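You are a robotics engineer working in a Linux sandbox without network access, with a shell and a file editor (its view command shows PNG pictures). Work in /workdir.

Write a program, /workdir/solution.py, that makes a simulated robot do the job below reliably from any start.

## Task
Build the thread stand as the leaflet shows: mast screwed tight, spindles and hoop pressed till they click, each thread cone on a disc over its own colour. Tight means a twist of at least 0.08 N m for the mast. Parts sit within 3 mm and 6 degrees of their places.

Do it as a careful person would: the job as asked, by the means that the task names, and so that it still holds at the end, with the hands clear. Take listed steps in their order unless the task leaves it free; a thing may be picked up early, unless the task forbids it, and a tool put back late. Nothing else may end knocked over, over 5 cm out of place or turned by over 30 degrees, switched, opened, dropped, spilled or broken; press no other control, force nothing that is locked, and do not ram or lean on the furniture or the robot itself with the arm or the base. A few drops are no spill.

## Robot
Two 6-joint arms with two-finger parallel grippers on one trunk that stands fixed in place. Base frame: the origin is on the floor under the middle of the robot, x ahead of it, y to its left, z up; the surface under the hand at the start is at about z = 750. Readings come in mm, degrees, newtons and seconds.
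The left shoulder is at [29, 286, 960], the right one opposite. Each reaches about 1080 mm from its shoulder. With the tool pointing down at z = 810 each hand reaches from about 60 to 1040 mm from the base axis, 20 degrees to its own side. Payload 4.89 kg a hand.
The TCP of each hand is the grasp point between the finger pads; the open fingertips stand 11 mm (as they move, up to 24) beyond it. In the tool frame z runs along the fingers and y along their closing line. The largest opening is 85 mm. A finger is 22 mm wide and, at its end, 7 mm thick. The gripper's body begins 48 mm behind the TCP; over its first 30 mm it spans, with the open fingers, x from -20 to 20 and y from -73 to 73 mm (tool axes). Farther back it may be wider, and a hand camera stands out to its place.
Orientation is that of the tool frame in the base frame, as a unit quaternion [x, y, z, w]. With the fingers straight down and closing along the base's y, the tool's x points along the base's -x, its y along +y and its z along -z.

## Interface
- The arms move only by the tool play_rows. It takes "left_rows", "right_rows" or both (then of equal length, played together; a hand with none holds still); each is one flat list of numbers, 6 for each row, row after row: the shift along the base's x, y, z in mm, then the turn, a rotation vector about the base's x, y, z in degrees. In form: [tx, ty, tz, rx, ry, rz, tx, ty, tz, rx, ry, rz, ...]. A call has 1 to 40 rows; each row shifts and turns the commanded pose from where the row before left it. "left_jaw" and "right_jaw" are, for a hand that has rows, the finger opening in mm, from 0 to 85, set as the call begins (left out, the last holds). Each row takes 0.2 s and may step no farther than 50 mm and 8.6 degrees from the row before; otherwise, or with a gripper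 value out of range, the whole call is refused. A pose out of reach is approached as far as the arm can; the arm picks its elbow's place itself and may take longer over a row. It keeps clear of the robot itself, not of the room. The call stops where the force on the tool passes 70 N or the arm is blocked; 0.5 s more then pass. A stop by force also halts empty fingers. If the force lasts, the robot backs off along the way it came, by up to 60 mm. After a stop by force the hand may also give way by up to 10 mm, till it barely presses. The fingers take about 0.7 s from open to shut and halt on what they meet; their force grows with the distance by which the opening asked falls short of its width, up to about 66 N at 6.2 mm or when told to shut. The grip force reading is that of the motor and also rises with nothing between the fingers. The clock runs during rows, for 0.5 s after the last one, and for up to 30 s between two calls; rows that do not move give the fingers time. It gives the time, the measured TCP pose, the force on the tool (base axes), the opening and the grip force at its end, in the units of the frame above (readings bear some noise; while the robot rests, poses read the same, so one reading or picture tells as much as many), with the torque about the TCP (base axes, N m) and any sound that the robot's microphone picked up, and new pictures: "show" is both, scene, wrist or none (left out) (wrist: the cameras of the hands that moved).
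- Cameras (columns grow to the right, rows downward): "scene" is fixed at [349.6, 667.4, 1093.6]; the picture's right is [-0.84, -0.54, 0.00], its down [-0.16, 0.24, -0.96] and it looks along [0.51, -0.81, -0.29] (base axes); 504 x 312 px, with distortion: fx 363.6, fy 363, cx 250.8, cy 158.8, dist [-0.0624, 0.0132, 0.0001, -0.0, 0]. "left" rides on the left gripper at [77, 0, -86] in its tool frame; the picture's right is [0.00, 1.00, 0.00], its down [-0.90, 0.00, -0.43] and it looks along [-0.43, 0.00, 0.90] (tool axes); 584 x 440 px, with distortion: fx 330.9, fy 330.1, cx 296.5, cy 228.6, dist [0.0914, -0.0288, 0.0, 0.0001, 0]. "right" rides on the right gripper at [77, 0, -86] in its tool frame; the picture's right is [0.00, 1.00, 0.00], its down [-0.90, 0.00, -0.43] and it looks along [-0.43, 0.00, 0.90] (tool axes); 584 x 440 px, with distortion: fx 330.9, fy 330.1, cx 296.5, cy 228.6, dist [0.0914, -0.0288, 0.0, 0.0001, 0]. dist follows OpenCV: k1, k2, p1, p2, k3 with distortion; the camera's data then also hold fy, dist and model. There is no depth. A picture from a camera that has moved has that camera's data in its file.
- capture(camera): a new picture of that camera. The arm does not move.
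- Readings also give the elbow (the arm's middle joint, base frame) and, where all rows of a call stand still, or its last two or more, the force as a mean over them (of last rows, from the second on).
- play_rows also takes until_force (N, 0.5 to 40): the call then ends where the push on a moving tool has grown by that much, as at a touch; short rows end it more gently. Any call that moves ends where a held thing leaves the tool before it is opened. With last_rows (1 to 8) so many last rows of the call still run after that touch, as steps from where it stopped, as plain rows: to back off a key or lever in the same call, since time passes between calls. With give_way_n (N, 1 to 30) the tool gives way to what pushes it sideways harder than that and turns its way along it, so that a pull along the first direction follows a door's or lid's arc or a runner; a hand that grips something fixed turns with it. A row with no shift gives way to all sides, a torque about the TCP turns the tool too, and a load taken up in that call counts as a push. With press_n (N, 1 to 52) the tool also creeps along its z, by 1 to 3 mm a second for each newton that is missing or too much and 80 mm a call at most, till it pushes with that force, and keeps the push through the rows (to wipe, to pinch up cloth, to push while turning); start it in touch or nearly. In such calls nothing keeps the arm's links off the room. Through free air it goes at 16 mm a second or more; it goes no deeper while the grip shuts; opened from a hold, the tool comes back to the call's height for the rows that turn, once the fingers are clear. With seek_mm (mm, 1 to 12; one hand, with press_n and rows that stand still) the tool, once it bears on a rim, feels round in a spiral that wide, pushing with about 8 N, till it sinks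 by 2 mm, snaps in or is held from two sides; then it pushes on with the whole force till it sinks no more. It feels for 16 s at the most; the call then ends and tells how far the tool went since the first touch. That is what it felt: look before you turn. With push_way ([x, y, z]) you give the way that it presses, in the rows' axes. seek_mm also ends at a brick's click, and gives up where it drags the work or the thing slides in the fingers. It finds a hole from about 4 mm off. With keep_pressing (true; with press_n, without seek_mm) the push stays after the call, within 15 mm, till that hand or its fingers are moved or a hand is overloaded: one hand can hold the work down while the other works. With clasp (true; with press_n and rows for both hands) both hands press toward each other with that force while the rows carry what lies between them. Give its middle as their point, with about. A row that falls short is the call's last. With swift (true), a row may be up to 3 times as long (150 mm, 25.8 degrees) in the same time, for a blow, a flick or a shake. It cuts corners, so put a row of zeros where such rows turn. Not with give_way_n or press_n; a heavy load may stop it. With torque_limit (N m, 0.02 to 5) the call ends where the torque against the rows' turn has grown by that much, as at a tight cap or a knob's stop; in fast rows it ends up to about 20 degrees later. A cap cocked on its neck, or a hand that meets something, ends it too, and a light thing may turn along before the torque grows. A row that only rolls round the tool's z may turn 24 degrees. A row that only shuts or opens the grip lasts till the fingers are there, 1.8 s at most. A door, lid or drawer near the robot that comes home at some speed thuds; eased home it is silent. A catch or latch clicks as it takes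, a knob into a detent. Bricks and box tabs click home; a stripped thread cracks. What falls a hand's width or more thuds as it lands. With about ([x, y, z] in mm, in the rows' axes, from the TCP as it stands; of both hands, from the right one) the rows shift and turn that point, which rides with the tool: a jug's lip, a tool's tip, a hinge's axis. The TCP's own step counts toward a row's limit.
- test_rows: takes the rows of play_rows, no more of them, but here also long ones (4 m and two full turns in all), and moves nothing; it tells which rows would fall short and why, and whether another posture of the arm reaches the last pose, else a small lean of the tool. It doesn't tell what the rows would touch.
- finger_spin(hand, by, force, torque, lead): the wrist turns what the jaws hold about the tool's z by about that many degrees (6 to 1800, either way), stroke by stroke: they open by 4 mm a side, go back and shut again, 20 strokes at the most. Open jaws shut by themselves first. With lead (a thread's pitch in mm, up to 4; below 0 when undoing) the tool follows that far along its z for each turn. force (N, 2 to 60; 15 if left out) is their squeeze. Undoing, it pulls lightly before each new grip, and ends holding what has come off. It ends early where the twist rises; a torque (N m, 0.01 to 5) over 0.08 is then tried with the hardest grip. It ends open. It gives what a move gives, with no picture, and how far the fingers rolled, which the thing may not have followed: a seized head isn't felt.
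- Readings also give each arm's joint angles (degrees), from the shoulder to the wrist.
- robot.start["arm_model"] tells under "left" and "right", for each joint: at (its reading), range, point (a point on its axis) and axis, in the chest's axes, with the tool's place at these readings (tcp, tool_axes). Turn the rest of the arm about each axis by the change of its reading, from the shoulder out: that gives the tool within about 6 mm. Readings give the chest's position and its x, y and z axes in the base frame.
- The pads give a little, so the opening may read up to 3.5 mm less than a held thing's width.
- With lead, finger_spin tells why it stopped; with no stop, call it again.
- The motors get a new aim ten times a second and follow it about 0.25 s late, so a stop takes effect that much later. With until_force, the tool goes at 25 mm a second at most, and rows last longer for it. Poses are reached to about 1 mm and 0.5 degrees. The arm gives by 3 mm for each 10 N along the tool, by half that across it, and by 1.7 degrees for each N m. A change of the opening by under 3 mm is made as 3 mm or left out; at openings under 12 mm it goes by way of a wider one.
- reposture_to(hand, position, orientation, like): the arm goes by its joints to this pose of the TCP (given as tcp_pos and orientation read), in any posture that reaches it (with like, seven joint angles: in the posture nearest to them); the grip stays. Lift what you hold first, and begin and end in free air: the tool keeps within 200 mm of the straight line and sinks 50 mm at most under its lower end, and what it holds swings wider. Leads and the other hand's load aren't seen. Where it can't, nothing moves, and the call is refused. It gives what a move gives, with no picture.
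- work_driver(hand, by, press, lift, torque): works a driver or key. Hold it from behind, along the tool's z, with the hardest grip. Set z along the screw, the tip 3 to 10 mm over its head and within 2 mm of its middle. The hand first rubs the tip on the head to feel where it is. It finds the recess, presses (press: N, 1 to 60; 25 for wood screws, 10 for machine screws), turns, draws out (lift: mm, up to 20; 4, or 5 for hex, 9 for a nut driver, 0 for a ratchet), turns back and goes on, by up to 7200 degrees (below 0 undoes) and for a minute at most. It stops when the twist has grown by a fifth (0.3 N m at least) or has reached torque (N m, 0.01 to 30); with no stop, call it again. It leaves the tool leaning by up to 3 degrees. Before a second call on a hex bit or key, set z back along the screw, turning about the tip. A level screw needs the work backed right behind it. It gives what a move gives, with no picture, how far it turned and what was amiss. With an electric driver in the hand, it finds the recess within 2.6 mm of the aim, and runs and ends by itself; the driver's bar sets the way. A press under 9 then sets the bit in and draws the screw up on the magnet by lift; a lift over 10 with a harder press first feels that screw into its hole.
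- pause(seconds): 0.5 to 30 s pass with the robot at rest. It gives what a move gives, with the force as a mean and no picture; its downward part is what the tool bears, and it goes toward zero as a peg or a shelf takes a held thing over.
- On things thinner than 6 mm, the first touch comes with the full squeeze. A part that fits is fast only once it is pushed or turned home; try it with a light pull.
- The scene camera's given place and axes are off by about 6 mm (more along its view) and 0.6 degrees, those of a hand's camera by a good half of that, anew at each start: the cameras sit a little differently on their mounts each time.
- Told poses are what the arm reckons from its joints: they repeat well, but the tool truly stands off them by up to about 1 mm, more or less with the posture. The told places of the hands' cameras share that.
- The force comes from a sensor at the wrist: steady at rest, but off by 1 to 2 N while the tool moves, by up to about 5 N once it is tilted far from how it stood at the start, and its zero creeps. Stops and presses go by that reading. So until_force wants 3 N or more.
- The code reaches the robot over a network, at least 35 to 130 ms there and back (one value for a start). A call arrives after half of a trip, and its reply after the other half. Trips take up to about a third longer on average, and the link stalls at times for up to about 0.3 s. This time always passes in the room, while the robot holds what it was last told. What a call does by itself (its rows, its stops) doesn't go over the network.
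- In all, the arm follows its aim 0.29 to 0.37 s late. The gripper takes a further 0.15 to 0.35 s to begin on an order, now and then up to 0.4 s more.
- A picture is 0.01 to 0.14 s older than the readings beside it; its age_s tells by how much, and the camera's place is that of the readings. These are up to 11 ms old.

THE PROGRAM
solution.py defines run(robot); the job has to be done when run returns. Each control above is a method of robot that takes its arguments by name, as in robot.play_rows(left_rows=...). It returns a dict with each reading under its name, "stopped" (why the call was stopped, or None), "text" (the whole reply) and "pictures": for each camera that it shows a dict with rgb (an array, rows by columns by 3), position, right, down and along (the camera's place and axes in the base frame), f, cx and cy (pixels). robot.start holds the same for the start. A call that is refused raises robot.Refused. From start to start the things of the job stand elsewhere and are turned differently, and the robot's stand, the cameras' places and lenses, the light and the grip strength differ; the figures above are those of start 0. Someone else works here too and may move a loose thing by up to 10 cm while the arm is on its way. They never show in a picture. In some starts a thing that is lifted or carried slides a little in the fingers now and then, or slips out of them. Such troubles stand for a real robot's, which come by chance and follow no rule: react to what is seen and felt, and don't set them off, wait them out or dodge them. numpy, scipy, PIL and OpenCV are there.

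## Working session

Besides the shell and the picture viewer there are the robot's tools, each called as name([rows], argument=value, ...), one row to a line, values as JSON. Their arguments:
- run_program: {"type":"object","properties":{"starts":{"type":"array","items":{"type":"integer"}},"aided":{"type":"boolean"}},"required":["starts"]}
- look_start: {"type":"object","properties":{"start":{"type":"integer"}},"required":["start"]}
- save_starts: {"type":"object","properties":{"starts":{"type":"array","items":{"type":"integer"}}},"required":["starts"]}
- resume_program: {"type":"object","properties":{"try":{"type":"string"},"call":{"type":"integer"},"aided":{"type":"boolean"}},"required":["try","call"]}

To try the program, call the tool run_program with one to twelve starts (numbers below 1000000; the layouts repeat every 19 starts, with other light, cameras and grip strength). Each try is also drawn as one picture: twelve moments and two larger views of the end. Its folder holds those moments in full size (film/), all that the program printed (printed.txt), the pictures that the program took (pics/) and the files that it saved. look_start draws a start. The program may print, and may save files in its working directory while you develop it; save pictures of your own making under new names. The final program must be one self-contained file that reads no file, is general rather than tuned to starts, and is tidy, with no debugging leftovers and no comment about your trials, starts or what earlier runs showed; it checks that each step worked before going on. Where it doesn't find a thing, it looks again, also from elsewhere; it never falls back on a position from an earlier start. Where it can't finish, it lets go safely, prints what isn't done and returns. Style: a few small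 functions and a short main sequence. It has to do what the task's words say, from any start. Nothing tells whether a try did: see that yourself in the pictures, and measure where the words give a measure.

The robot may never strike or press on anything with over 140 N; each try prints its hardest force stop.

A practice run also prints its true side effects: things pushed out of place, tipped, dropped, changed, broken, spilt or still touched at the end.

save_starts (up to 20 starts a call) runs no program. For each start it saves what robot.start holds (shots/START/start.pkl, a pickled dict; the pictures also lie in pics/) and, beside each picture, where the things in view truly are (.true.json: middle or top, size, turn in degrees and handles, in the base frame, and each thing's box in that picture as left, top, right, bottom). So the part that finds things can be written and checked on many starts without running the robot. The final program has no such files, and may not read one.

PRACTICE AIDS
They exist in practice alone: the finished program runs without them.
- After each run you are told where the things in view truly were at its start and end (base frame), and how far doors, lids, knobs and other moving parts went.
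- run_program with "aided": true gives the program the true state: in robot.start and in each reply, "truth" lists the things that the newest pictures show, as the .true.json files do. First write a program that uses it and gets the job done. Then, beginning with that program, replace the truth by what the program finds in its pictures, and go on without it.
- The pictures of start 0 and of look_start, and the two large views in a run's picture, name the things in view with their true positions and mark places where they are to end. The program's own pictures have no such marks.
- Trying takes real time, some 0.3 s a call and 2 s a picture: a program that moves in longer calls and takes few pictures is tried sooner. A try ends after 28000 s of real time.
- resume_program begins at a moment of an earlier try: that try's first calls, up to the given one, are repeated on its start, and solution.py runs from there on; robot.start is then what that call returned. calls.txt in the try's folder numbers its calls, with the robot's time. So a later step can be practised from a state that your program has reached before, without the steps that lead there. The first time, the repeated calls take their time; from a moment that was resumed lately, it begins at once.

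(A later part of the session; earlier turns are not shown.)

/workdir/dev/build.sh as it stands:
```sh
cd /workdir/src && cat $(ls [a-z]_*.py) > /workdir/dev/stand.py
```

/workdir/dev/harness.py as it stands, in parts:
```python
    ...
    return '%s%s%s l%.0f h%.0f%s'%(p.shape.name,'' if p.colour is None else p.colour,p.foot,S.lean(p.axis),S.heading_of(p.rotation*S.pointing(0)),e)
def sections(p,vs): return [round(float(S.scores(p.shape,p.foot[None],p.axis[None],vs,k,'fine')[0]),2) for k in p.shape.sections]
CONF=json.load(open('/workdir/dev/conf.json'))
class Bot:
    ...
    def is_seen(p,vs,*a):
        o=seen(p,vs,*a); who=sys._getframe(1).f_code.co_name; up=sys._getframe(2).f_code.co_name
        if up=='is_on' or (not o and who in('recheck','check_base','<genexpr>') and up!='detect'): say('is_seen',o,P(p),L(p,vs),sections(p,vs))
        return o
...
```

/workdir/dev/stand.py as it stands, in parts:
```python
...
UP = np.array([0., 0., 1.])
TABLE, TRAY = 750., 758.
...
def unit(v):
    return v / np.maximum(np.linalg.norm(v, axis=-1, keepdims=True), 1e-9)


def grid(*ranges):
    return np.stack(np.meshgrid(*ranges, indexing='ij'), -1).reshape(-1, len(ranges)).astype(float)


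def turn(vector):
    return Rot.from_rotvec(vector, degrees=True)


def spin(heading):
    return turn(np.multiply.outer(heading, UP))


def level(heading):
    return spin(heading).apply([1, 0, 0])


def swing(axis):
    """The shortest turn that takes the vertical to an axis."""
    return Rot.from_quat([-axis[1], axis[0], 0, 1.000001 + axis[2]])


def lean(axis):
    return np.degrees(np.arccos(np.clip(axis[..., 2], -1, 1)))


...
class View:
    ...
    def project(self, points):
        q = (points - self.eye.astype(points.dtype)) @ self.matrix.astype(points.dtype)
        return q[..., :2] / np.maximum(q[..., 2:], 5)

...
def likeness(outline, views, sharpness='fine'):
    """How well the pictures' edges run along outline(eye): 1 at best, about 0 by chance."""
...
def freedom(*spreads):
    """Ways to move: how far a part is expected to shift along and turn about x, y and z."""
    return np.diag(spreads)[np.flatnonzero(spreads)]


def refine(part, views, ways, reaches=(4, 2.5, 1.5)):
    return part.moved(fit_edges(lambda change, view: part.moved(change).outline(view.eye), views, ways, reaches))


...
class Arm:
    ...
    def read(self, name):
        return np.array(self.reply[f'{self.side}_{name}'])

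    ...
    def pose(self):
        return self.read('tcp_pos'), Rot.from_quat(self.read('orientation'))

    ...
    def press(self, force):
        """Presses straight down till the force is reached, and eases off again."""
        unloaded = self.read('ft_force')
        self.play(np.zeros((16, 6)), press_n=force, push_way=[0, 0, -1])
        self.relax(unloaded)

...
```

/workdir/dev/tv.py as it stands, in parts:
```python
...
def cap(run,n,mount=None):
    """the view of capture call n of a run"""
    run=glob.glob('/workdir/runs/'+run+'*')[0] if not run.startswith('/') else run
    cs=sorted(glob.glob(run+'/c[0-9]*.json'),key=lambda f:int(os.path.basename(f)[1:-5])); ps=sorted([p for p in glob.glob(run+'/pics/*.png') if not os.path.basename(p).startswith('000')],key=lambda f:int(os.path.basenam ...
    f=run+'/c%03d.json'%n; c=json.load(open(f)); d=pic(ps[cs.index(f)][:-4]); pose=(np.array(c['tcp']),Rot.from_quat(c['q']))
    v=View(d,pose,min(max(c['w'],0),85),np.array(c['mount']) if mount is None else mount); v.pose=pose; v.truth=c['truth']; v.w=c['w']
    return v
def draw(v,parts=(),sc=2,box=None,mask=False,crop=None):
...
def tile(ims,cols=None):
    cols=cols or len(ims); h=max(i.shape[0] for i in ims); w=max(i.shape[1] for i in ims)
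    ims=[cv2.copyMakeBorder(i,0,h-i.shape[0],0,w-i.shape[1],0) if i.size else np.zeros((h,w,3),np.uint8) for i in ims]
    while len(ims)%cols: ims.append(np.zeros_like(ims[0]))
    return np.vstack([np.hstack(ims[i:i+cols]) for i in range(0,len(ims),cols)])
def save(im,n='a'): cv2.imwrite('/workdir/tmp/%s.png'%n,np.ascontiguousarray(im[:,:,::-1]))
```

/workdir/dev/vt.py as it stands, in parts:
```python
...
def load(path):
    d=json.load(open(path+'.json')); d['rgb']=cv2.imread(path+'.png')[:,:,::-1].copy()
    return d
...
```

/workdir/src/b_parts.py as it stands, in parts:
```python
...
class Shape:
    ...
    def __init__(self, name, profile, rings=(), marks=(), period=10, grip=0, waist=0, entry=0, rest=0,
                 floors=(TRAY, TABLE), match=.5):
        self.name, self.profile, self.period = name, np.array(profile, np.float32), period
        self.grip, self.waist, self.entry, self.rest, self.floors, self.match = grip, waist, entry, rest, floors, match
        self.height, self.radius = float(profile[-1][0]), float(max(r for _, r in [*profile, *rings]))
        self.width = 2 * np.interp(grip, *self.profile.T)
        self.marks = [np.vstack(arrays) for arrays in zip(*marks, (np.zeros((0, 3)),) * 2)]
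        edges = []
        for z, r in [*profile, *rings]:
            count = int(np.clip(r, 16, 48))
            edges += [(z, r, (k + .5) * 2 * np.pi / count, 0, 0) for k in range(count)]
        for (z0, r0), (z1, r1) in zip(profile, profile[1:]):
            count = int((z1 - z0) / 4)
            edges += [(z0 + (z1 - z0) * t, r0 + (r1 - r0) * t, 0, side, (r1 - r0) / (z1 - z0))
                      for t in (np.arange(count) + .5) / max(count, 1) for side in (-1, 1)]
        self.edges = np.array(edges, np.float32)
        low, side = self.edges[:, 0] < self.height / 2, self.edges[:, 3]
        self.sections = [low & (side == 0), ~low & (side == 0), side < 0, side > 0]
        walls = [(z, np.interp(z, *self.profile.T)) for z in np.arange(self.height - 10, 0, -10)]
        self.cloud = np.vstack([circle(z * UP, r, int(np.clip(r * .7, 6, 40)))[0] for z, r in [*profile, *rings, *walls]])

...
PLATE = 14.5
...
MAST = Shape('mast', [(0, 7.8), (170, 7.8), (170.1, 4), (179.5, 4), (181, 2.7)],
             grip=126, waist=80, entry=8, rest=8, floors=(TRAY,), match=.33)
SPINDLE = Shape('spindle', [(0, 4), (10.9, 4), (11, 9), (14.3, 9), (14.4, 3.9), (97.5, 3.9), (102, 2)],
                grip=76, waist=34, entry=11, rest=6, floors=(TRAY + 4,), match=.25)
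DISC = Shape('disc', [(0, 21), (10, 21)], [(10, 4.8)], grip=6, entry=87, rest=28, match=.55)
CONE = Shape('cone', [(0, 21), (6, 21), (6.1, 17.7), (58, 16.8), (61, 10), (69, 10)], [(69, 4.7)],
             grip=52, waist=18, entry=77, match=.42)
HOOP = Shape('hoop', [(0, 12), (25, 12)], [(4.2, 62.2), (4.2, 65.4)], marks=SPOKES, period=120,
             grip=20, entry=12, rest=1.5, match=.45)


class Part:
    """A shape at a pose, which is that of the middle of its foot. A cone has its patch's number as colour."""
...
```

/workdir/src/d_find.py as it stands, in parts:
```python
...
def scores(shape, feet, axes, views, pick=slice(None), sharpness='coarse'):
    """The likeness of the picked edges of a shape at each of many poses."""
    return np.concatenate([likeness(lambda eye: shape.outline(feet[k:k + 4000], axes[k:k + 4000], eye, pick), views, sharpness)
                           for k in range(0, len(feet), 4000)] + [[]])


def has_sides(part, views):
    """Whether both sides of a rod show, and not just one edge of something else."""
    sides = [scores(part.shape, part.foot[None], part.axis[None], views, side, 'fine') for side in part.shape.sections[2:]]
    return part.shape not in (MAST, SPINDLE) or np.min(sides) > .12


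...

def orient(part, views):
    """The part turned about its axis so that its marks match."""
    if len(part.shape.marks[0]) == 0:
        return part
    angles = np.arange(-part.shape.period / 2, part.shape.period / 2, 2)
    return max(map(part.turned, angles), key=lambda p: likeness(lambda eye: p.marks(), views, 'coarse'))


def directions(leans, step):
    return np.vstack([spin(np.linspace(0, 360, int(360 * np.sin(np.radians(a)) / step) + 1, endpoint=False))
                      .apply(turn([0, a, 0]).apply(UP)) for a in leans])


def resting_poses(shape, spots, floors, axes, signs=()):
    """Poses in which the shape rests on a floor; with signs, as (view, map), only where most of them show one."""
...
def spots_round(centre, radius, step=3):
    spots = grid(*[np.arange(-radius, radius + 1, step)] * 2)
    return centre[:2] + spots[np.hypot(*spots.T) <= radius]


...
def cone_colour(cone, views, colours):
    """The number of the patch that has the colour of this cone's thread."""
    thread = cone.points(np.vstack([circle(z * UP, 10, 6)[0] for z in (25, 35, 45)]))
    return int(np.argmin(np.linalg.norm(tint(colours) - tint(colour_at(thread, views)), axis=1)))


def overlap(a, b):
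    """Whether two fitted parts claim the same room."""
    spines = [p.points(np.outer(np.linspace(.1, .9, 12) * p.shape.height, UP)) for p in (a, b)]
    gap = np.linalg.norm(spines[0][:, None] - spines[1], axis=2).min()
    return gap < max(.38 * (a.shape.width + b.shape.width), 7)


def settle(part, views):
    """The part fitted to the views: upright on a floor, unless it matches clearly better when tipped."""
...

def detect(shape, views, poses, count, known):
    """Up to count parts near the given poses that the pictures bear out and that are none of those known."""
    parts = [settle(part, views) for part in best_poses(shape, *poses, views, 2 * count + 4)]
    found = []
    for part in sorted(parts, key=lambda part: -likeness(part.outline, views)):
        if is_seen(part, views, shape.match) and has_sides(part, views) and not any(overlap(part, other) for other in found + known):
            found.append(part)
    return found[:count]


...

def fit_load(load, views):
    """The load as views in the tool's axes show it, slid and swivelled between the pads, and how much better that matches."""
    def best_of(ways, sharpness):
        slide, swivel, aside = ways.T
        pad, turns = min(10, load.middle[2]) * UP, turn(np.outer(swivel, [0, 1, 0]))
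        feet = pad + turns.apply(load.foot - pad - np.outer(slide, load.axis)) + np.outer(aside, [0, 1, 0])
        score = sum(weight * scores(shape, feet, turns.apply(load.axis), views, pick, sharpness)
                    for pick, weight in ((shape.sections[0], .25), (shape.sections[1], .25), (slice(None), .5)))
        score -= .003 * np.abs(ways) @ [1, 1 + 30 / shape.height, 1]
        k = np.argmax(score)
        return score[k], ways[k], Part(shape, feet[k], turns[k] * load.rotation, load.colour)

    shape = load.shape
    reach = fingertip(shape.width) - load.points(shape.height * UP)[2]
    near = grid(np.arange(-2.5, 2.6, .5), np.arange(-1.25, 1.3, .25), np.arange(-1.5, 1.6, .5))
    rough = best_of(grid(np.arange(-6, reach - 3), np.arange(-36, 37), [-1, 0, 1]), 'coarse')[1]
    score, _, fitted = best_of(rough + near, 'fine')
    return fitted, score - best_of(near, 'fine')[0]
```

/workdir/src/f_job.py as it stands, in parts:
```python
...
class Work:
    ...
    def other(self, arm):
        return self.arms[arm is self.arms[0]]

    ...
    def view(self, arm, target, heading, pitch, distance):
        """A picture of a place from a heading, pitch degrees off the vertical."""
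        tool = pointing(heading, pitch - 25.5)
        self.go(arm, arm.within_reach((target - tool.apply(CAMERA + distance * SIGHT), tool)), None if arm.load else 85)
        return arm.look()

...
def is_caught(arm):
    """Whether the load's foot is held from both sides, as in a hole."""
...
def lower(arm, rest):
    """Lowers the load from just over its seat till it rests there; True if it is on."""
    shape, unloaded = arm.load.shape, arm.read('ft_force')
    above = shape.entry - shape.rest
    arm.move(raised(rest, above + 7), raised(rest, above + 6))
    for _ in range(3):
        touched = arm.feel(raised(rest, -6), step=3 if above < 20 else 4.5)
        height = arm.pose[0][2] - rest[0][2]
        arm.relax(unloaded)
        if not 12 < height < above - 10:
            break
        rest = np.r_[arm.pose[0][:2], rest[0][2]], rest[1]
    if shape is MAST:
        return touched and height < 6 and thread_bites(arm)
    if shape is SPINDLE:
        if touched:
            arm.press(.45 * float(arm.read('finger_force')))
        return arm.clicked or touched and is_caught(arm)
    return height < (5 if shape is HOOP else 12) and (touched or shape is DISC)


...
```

View /workdir/tmp/a.png

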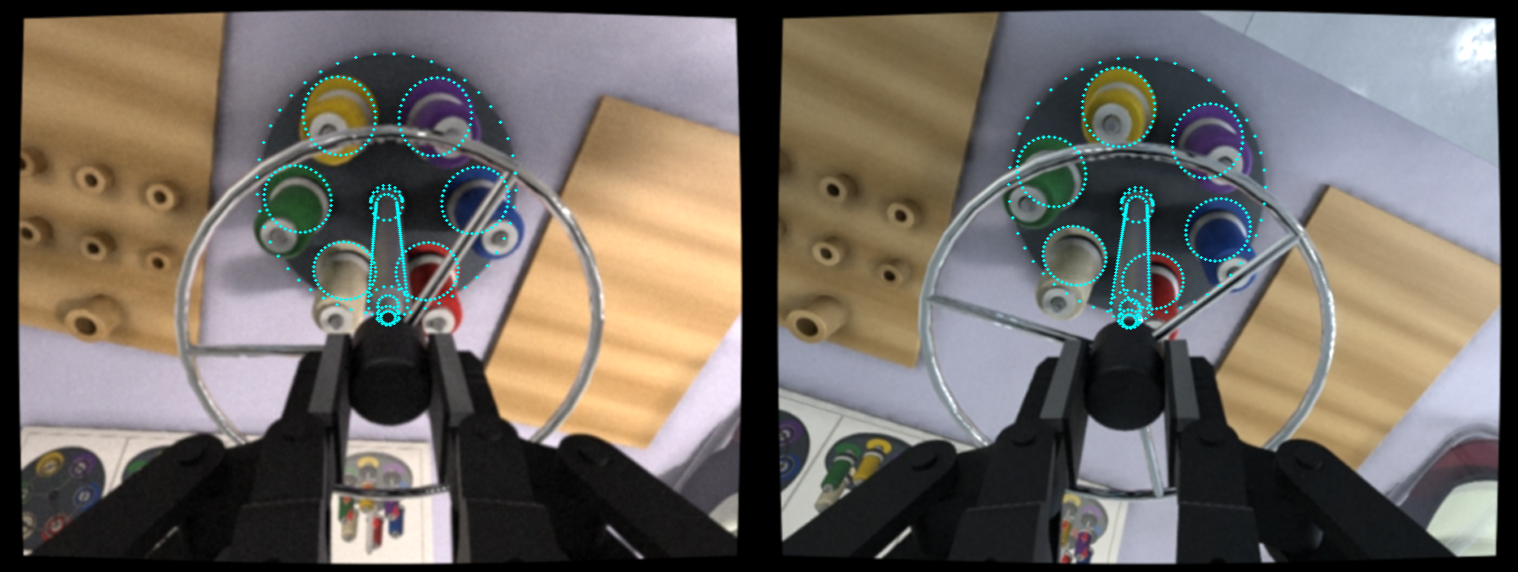

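```bash
cd /workdir; python3 - <<'E'
def sub(f,a,b):
    s=open(f).read(); assert s.count(a)==1,(f,a,s.count(a)); open(f,'w').write(s.replace(a,b))
def cut(f,a,b,new):
    s=open(f).read(); i=s.index(a); j=s.index(b,i); open(f,'w').write(s[:i]+new+s[j:])
f='src/b_parts.py'
sub(f,"""        self.sections = [low & (side == 0), ~low & (side == 0), side < 0, side > 0]
""","""        self.ends = [np.flatnonzero(half & (side == 0)) for half in (low, ~low)]
        self.sides = [np.flatnonzero(side == way) for way in (-1, 1)]
""")
f='src/d_find.py'
cut(f,'def has_sides','def orient','''def side_scores(shape, feet, axes, views, stride=1, sharpness='coarse'):
    """The likeness of the side that matches less: a rod shows two, the edge of something else only one."""
    return np.min([scores(shape, feet, axes, views, side[stride // 2::stride], sharpness) for side in shape.sides], 0)


def end_scores(shape, feet, axes, views, sharpness):
    """The likeness with the weight on foot and top."""
    return np.mean([scores(shape, feet, axes, views, pick, sharpness) for pick in (*shape.ends, slice(None), slice(None))], 0)


def has_sides(part, views):
    return part.shape not in RODS or side_scores(part.shape, part.foot[None], part.axis[None], views, 1, 'fine')[0] > .12


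def best_poses(shape, feet, axes, views, count, by_sides=False):
    """The parts that match best among these poses, no two of them at the same place."""
    for stride, keep in ((5, 4000), (1, 1500)):
        score = side_scores(shape, feet, axes, views, stride) if by_sides else scores(shape, feet, axes, views, slice(None, None, stride))
        order = np.argsort(-score)[:keep]
        feet, axes = feet[order], axes[order]
    found = []
    while len(feet) and len(found) < count:
        found.append(Part(shape, feet[0], swing(axes[0])))
        others = np.linalg.norm(feet + axes * shape.height / 2 - found[-1].middle, axis=1) > (40 if by_sides else 15)
        feet, axes = feet[others], axes[others]
    return found


''')
cut(f,'def detect','def fit_load','''def settle_rod(rod, views):
    """A rod that lies about level, fitted to the views: first its sides, then its ends and which is which."""
    shape, across = rod.shape, unit(np.cross(UP, rod.axis))
    aside, up, yaw, pitch = grid(np.arange(-6, 7, 2), np.arange(-8, 13, 2), np.arange(-4, 5, 2), np.arange(-21, 22, 3)).T[..., None]
    axes = turn(yaw * UP + pitch * across).apply(rod.axis)
    rod = best_poses(shape, rod.middle + aside * across + up * UP - axes * shape.height / 2, axes, views, 1, True)[0]
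    along, way = grid(np.arange(-.6, .6, 1 / shape.height) * shape.height, [1, -1]).T[..., None]
    for _ in range(2):
        rod = refine(rod, views, np.array([[*across * 2, 0, 0, 0], [0, 0, 2, 0, 0, 0], [0, 0, 0, *across * 3], [0, 0, 0, 0, 0, 3]]))
        feet, axes = rod.middle + (along - way * shape.height / 2) * rod.axis, way * rod.axis
        best = np.argmax(end_scores(shape, feet, axes, views, 'fine'))
        rod = Part(shape, feet[best], swing(axes[best]))
    return rod


def lying_rods(shape, views, centre, count):
    """The best matches for a rod that lies or leans on something round a place."""
    spots = grid(np.arange(-220, 221, 20), np.arange(-220, 221, 2), TABLE + shape.width / 2 + np.arange(0, 29, 7))
    spots = spots[np.hypot(*spots[:, :2].T) < 220] - [shape.height / 2, 0, 0]
    headings = np.arange(0., 180, 4)
    feet = np.vstack([np.float32(spin(heading).apply(spots) + centre * [1, 1, 0]) for heading in headings])
    rods = best_poses(shape, feet, np.repeat(np.float32(level(headings)), len(spots), 0), views, 2 * count + 6, True)
    return [settle_rod(rod, views) for rod in rods]


def resting_parts(shape, views, centre, count, floors, axes, signs=()):
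    """The best matches for a part that rests on a floor round a place."""
    poses = resting_poses(shape, spots_round(centre, 230), floors, axes, signs)
    return [settle(part, views) for part in best_poses(shape, *poses, views, 2 * count + 4)]


def borne_out(parts, views, known):
    """Those of the parts that the pictures bear out and that are none of those known, the best first."""
    found = []
    for part in sorted(parts, key=lambda part: -likeness(part.outline, views)):
        if is_seen(part, views, part.shape.match) and has_sides(part, views) and not any(overlap(part, other) for other in found + known):
            found.append(part)
    return found


def find_parts(shape, views, centre, count, known, colours):
    """Up to count parts of a shape round a place: first those that stand, then those that lean or lie."""
    found = borne_out(resting_parts(shape, views, centre, count, shape.floors, UP[None]), views, known)[:count]
    axes = {CONE: directions((20, 35, 50, 65, 80, 93), 14), DISC: directions((0, 15, 30, 50), 15), HOOP: directions((7, 14), 6)}
    for colour in range(6) if shape is CONE else [None]:
        taken = [cone_colour(part, views, colours) for part in found if shape is CONE] + [part.colour for part in known]
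        if len(found) < count and (colour is None or colour not in taken):
            left = count - len(found) if colour is None else 1
            signs = [(view, view.signs(None if colour is None else colours[colour])) for view in views]
            parts = (lying_rods(shape, views, centre, left) if shape in RODS else
                     resting_parts(shape, views, centre, left, (TABLE, TRAY, TABLE + PLATE), axes[shape], signs))
            found += borne_out(parts, views, found + known)[:left]
    for cone in found if shape is CONE else []:
        cone.colour = cone_colour(cone, views, colours)
    return found


''')
cut(f,"        score = sum(weight","        k = np.argmax","""        score = end_scores(shape, feet, turns.apply(load.axis), views, sharpness) - .003 * np.abs(ways) @ [1, 1 + 30 / shape.height, 1]
""")
sub('src/b_parts.py',"grip=20, entry=12, rest=1.5, match=.45)\n","grip=20, entry=12, rest=1.5, match=.45)\nRODS = MAST, SPINDLE\n")
sub('dev/harness.py',"for k in p.shape.sections]","for k in p.shape.ends+p.shape.sides]")
f='src/f_job.py'
cut(f,"    if shape is SPINDLE:\n        if touched","    return height < (5",'''    if shape in (SPINDLE, HOOP) and touched:
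        arm.press(.45 * float(arm.read('finger_force')))
        return arm.clicked or (is_caught(arm) if shape is SPINDLE else arm.pose[0][2] - rest[0][2] < 5)
''')
sub(f,"    return height < (5 if shape is HOOP else 12) and (touched or shape is DISC)\n","    return height < 12 and (touched or shape is DISC)\n")
E
sh dev/build.sh; cat > dev/r1.py <<'E'
from tv import *
from harness import sections
def show(run,ns,centre,sh,out):
    V=[cap(run,n) for n in ns]; t=time.time(); R=sorted(lying_rods(sh,V,np.array([*centre,750.]),1),key=lambda p:-likeness(p.outline,V)); t=time.time()-t
    print(run,ns[0],'%.0fs'%t,*['| %s l%.0f m%.2f %s'%(p.middle.round(0),lean(p.axis),likeness(p.outline,V),sections(p,V)) for p in R[:3]])
    for v in V[::2]:
        c=np.clip(v.project(R[0].middle).astype(int),[70,60],[510,380]); out.append(draw(v,R[:1],2,crop=(c[0]-70,c[1]-60,c[0]+70,c[1]+60)))
if __name__=='__main__':
    o=[]
    show('018_start62',(152,154,156),(674,-125),SPINDLE,o)
    show('018_start62',(260,262,264),(674,-125),SPINDLE,o)
    show('017_start67',(119,121,123),(700,10),SPINDLE,o)
    show('017_start64',(118,120,122),(700,10),SPINDLE,o)
    show('017_start70',(151,153,155),(680,-130),SPINDLE,o)
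    save(tile(o,5))
E
dev/py dev/r1.py
```

```text
018_start62 152 27s | [646.0  96.0 760.0] l93 m0.34 [0.32, -0.47, 0.65, 0.68] | [ 595.0 -280.0  764.0] l112 m0.30 [-0.0, -0.52, 0.57, 0.82] | [ 594.0 -275.0  774.0] l105 m0.27 [-0.02, -0.54, 0.54, 0.81]
018_start62 260 25s | [ 696.0 -134.0  768.0] l82 m0.50 [0.24, 0.03, 0.88, 0.87] | [645.0  96.0 760.0] l92 m0.28 [0.33, -0.43, 0.64, 0.59] | [ 871.0 -164.0  754.0] l90 m0.27 [0.09, -0.17, 0.78, 0.68]
017_start67 119 25s | [703.0 148.0 758.0] l90 m0.35 [0.26, -0.43, 0.73, 0.54] | [722.0  -3.0 779.0] l106 m0.33 [-0.13, 0.34, 0.73, 0.83] | [ 639.0 -115.0  756.0] l90 m0.25 [0.41, -0.41, 0.27, 0.37]
017_start64 118 23s | [612.0 149.0 753.0] l90 m0.30 [-0.61, 0.38, 0.91, 0.61] | [611.0 149.0 753.0] l90 m0.29 [-0.62, 0.4, 0.9, 0.6] | [819.0 147.0 759.0] l95 m0.21 [0.16, -0.23, 0.41, 0.52]
017_start70 151 23s | [648.0  46.0 758.0] l93 m0.34 [0.22, -0.33, 0.65, 0.65] | [648.0  45.0 760.0] l93 m0.32 [0.23, -0.34, 0.55, 0.64] | [ 646.0 -217.0  757.0] l90 m0.32 [-0.15, 0.28, 0.69, 0.58]
```

View /workdir/tmp/a.png

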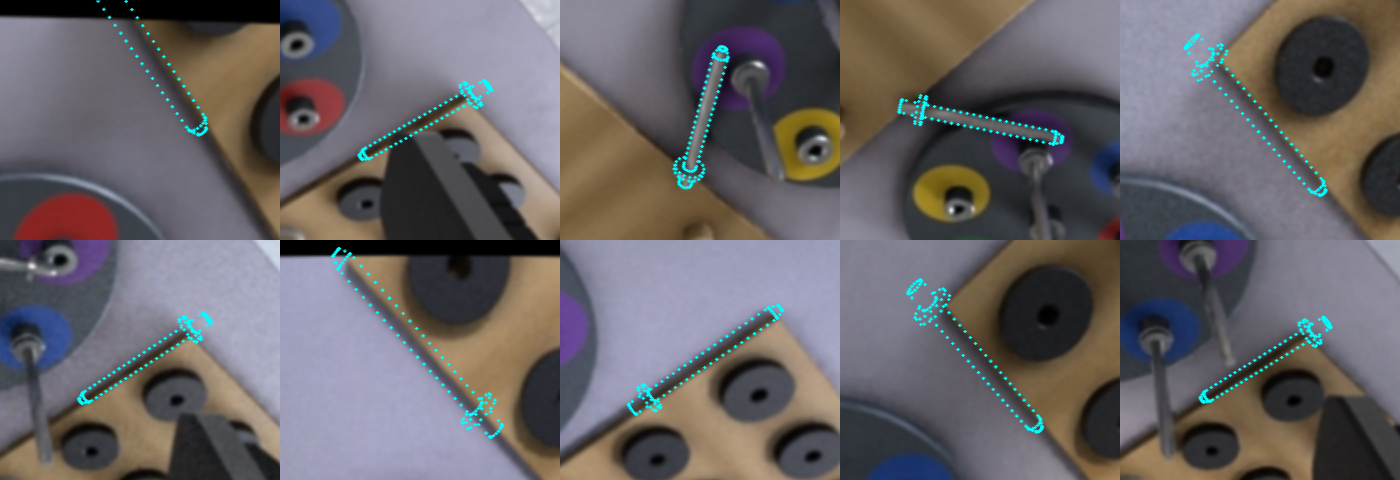

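```bash
cd /workdir; python3 - <<'E'
def sub(f,a,b):
    s=open(f).read(); assert s.count(a)==1,(f,a,s.count(a)); open(f,'w').write(s.replace(a,b))
def cut(f,a,b,new):
    s=open(f).read(); i=s.index(a); j=s.index(b,i); open(f,'w').write(s[:i]+new+s[j:])
f='src/b_parts.py'
sub(f,"""        low, side = self.edges[:, 0] < self.height / 2, self.edges[:, 3]
        self.ends = [np.flatnonzero(half & (side == 0)) for half in (low, ~low)]
        self.sides = [np.flatnonzero(side == way) for way in (-1, 1)]
""","""        low, ring = self.edges[:, 0] < self.height / 2, self.edges[:, 3] == 0
        self.ends = low & ring, ~low & ring
""")
f='src/d_find.py'
cut(f,'def side_scores','def orient','''def end_scores(shape, feet, axes, views, sharpness):
    """The likeness with the weight on foot and top."""
    picks = zip((*shape.ends, slice(None)), (.25, .25, .5))
    return sum(weight * scores(shape, feet, axes, views, pick, sharpness) for pick, weight in picks)


def side_scores(shape, middles, axes, along, views, sharpness='coarse'):
    """How well both sides of a rod show at these distances from its middle."""
    axes = np.float32(axes)[..., None, :]
    points = np.float32(middles)[:, None] + np.float32(along)[:, None] * axes
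    return np.min([likeness(lambda eye: (points + side * unit(np.cross(axes, points - np.float32(eye))), axes, 1), views, sharpness)
                   for side in np.float32([-.5, .5]) * np.float32(shape.width)], 0)


def rod_scores(shape, middles, axes, along, views, sharpness='coarse'):
    """The same, less what goes on beyond its ends: a tray's edge has two sides too."""
    beyond = [side_scores(shape, middles, axes, way * (shape.height / 2 + np.arange(10, 40, 4)), views, sharpness) for way in (-1, 1)]
    return side_scores(shape, middles, axes, along, views, sharpness) - np.max(beyond, 0).clip(0)


def stands_out(part, views):
    along = np.linspace(-.4, .4, 20) * part.shape.height
    return part.shape not in RODS or rod_scores(part.shape, part.middle[None], part.axis, along, views, 'fine')[0] > .12


def best_apart(shape, feet, axes, score, count, gap):
    """The parts at the poses that score best, no two of them within a gap of each other."""
    found, middles = [], feet + axes * shape.height / 2
    while np.isfinite(score).any() and len(found) < count:
        best = np.argmax(score)
        found.append(Part(shape, feet[best], swing(axes[best])))
        score = np.where(np.linalg.norm(middles - middles[best], axis=1) > gap, score, -np.inf)
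    return found


def best_poses(shape, feet, axes, views, count):
    """The parts that match best among these poses."""
    keep = np.argsort(-scores(shape, feet, axes, views, slice(None, None, 5)))[:4000]
    return best_apart(shape, feet[keep], axes[keep], scores(shape, feet[keep], axes[keep], views), count, 15)


''')
cut(f,'def settle_rod','def resting_parts','''def settle_rod(rod, views):
    """A rod that lies about level, fitted to the views: first its sides, then its ends and which is which."""
    shape, across = rod.shape, unit(np.cross(UP, rod.axis))
    aside, up, yaw, pitch = grid(np.arange(-4.5, 5, 1.5), np.arange(-8, 9, 2), np.arange(-8, 9, 2), np.arange(-24, 25, 3)).T[..., None]
    middles, axes = rod.middle + aside * across + up * UP, turn(yaw * UP + pitch * across).apply(rod.axis)
    score = side_scores(shape, middles, axes, np.linspace(-.4, .4, 10) * shape.height, views)
    rod = best_apart(shape, middles - axes * shape.height / 2, axes, score, 1, 0)[0]
    along, way = grid(np.arange(-30, 31), [1, -1]).T[..., None]
    for _ in range(2):
        feet, axes = rod.middle + (along - way * shape.height / 2) * rod.axis, way * rod.axis
        rod = best_apart(shape, feet, axes, end_scores(shape, feet, axes, views, 'fine'), 1, 0)[0]
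        rod = refine(rod, views, freedom(2, 2, 2, 3, 3, 3), (2.5, 1.5))
    return rod


def lying_rods(shape, views, centre, count):
    """The best matches for a rod that lies or leans on something round a place."""
    spots = grid(np.arange(-220, 221, 15), np.arange(-220, 221, 2), TABLE + shape.width / 2 + np.arange(0, 31, 6))
    spots, piece, poses = spots[np.hypot(*spots[:, :2].T) < 220], np.arange(-15, 16, 10), []
    for heading in np.arange(0., 180, 6):
        middles = spin(heading).apply(spots) + centre * [1, 1, 0]
        middles = middles[np.argsort(-side_scores(shape, middles, level(heading), piece, views))[:300]]
        poses.append(np.c_[middles, np.tile(level(heading), (len(middles), 1))])
    middles, axes = np.hsplit(np.vstack(poses), 2)
    score = rod_scores(shape, middles, axes, np.linspace(-.25, .25, 12) * shape.height, views)
    return [settle_rod(rod, views) for rod in best_apart(shape, middles - axes * shape.height / 2, axes, score, 2 * count + 6, 30)]


''')
sub(f,"and has_sides(part, views) and","and stands_out(part, views) and")
sub('src/f_job.py',"has_sides","stands_out")
sub('dev/harness.py',"for k in p.shape.ends+p.shape.sides]","for k in p.shape.ends]+([round(float(S.rod_scores(p.shape,p.middle[None],p.axis,np.linspace(-.4,.4,20)*p.shape.height,vs,'fine')[0]),2)] if p.shape in S.RODS else [])")
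E
sh dev/build.sh; dev/py dev/r1.py
```

```text
018_start62 152 10s | [648.0  96.0 759.0] l91 m0.35 [0.32, -0.51, -0.21] | [ 631.0 -111.0  782.0] l108 m0.24 [0.11, -0.37, -0.02] | [ 642.0 -168.0  753.0] l73 m0.23 [-0.12, 0.15, 0.6]
018_start62 260 9s | [ 696.0 -133.0  766.0] l78 m0.44 [0.13, 0.02, 0.79] | [649.0  99.0 754.0] l84 m0.28 [0.41, -0.63, -0.02] | [ 598.0 -201.0  749.0] l89 m0.26 [0.09, -0.6, -0.18]
017_start67 119 12s | [721.0  -2.0 777.0] l101 m0.42 [0.02, 0.26, 0.77] | [721.0  -2.0 777.0] l101 m0.42 [0.02, 0.24, 0.77] | [702.0 148.0 758.0] l90 m0.35 [0.26, -0.43, -0.05]
017_start64 118 12s | [612.0 149.0 753.0] l90 m0.30 [-0.61, 0.38, -0.05] | [681.0 -81.0 759.0] l66 m0.26 [0.23, -0.13, 0.58] | [749.0 -78.0 749.0] l68 m0.19 [0.05, -0.11, 0.49]
017_start70 151 11s | [649.0  46.0 758.0] l91 m0.35 [0.23, -0.36, -0.06] | [ 713.0 -204.0  766.0] l99 m0.32 [0.08, -0.0, 0.3] | [ 876.0 -218.0  751.0] l88 m0.26 [0.07, -0.07, 0.28]
```

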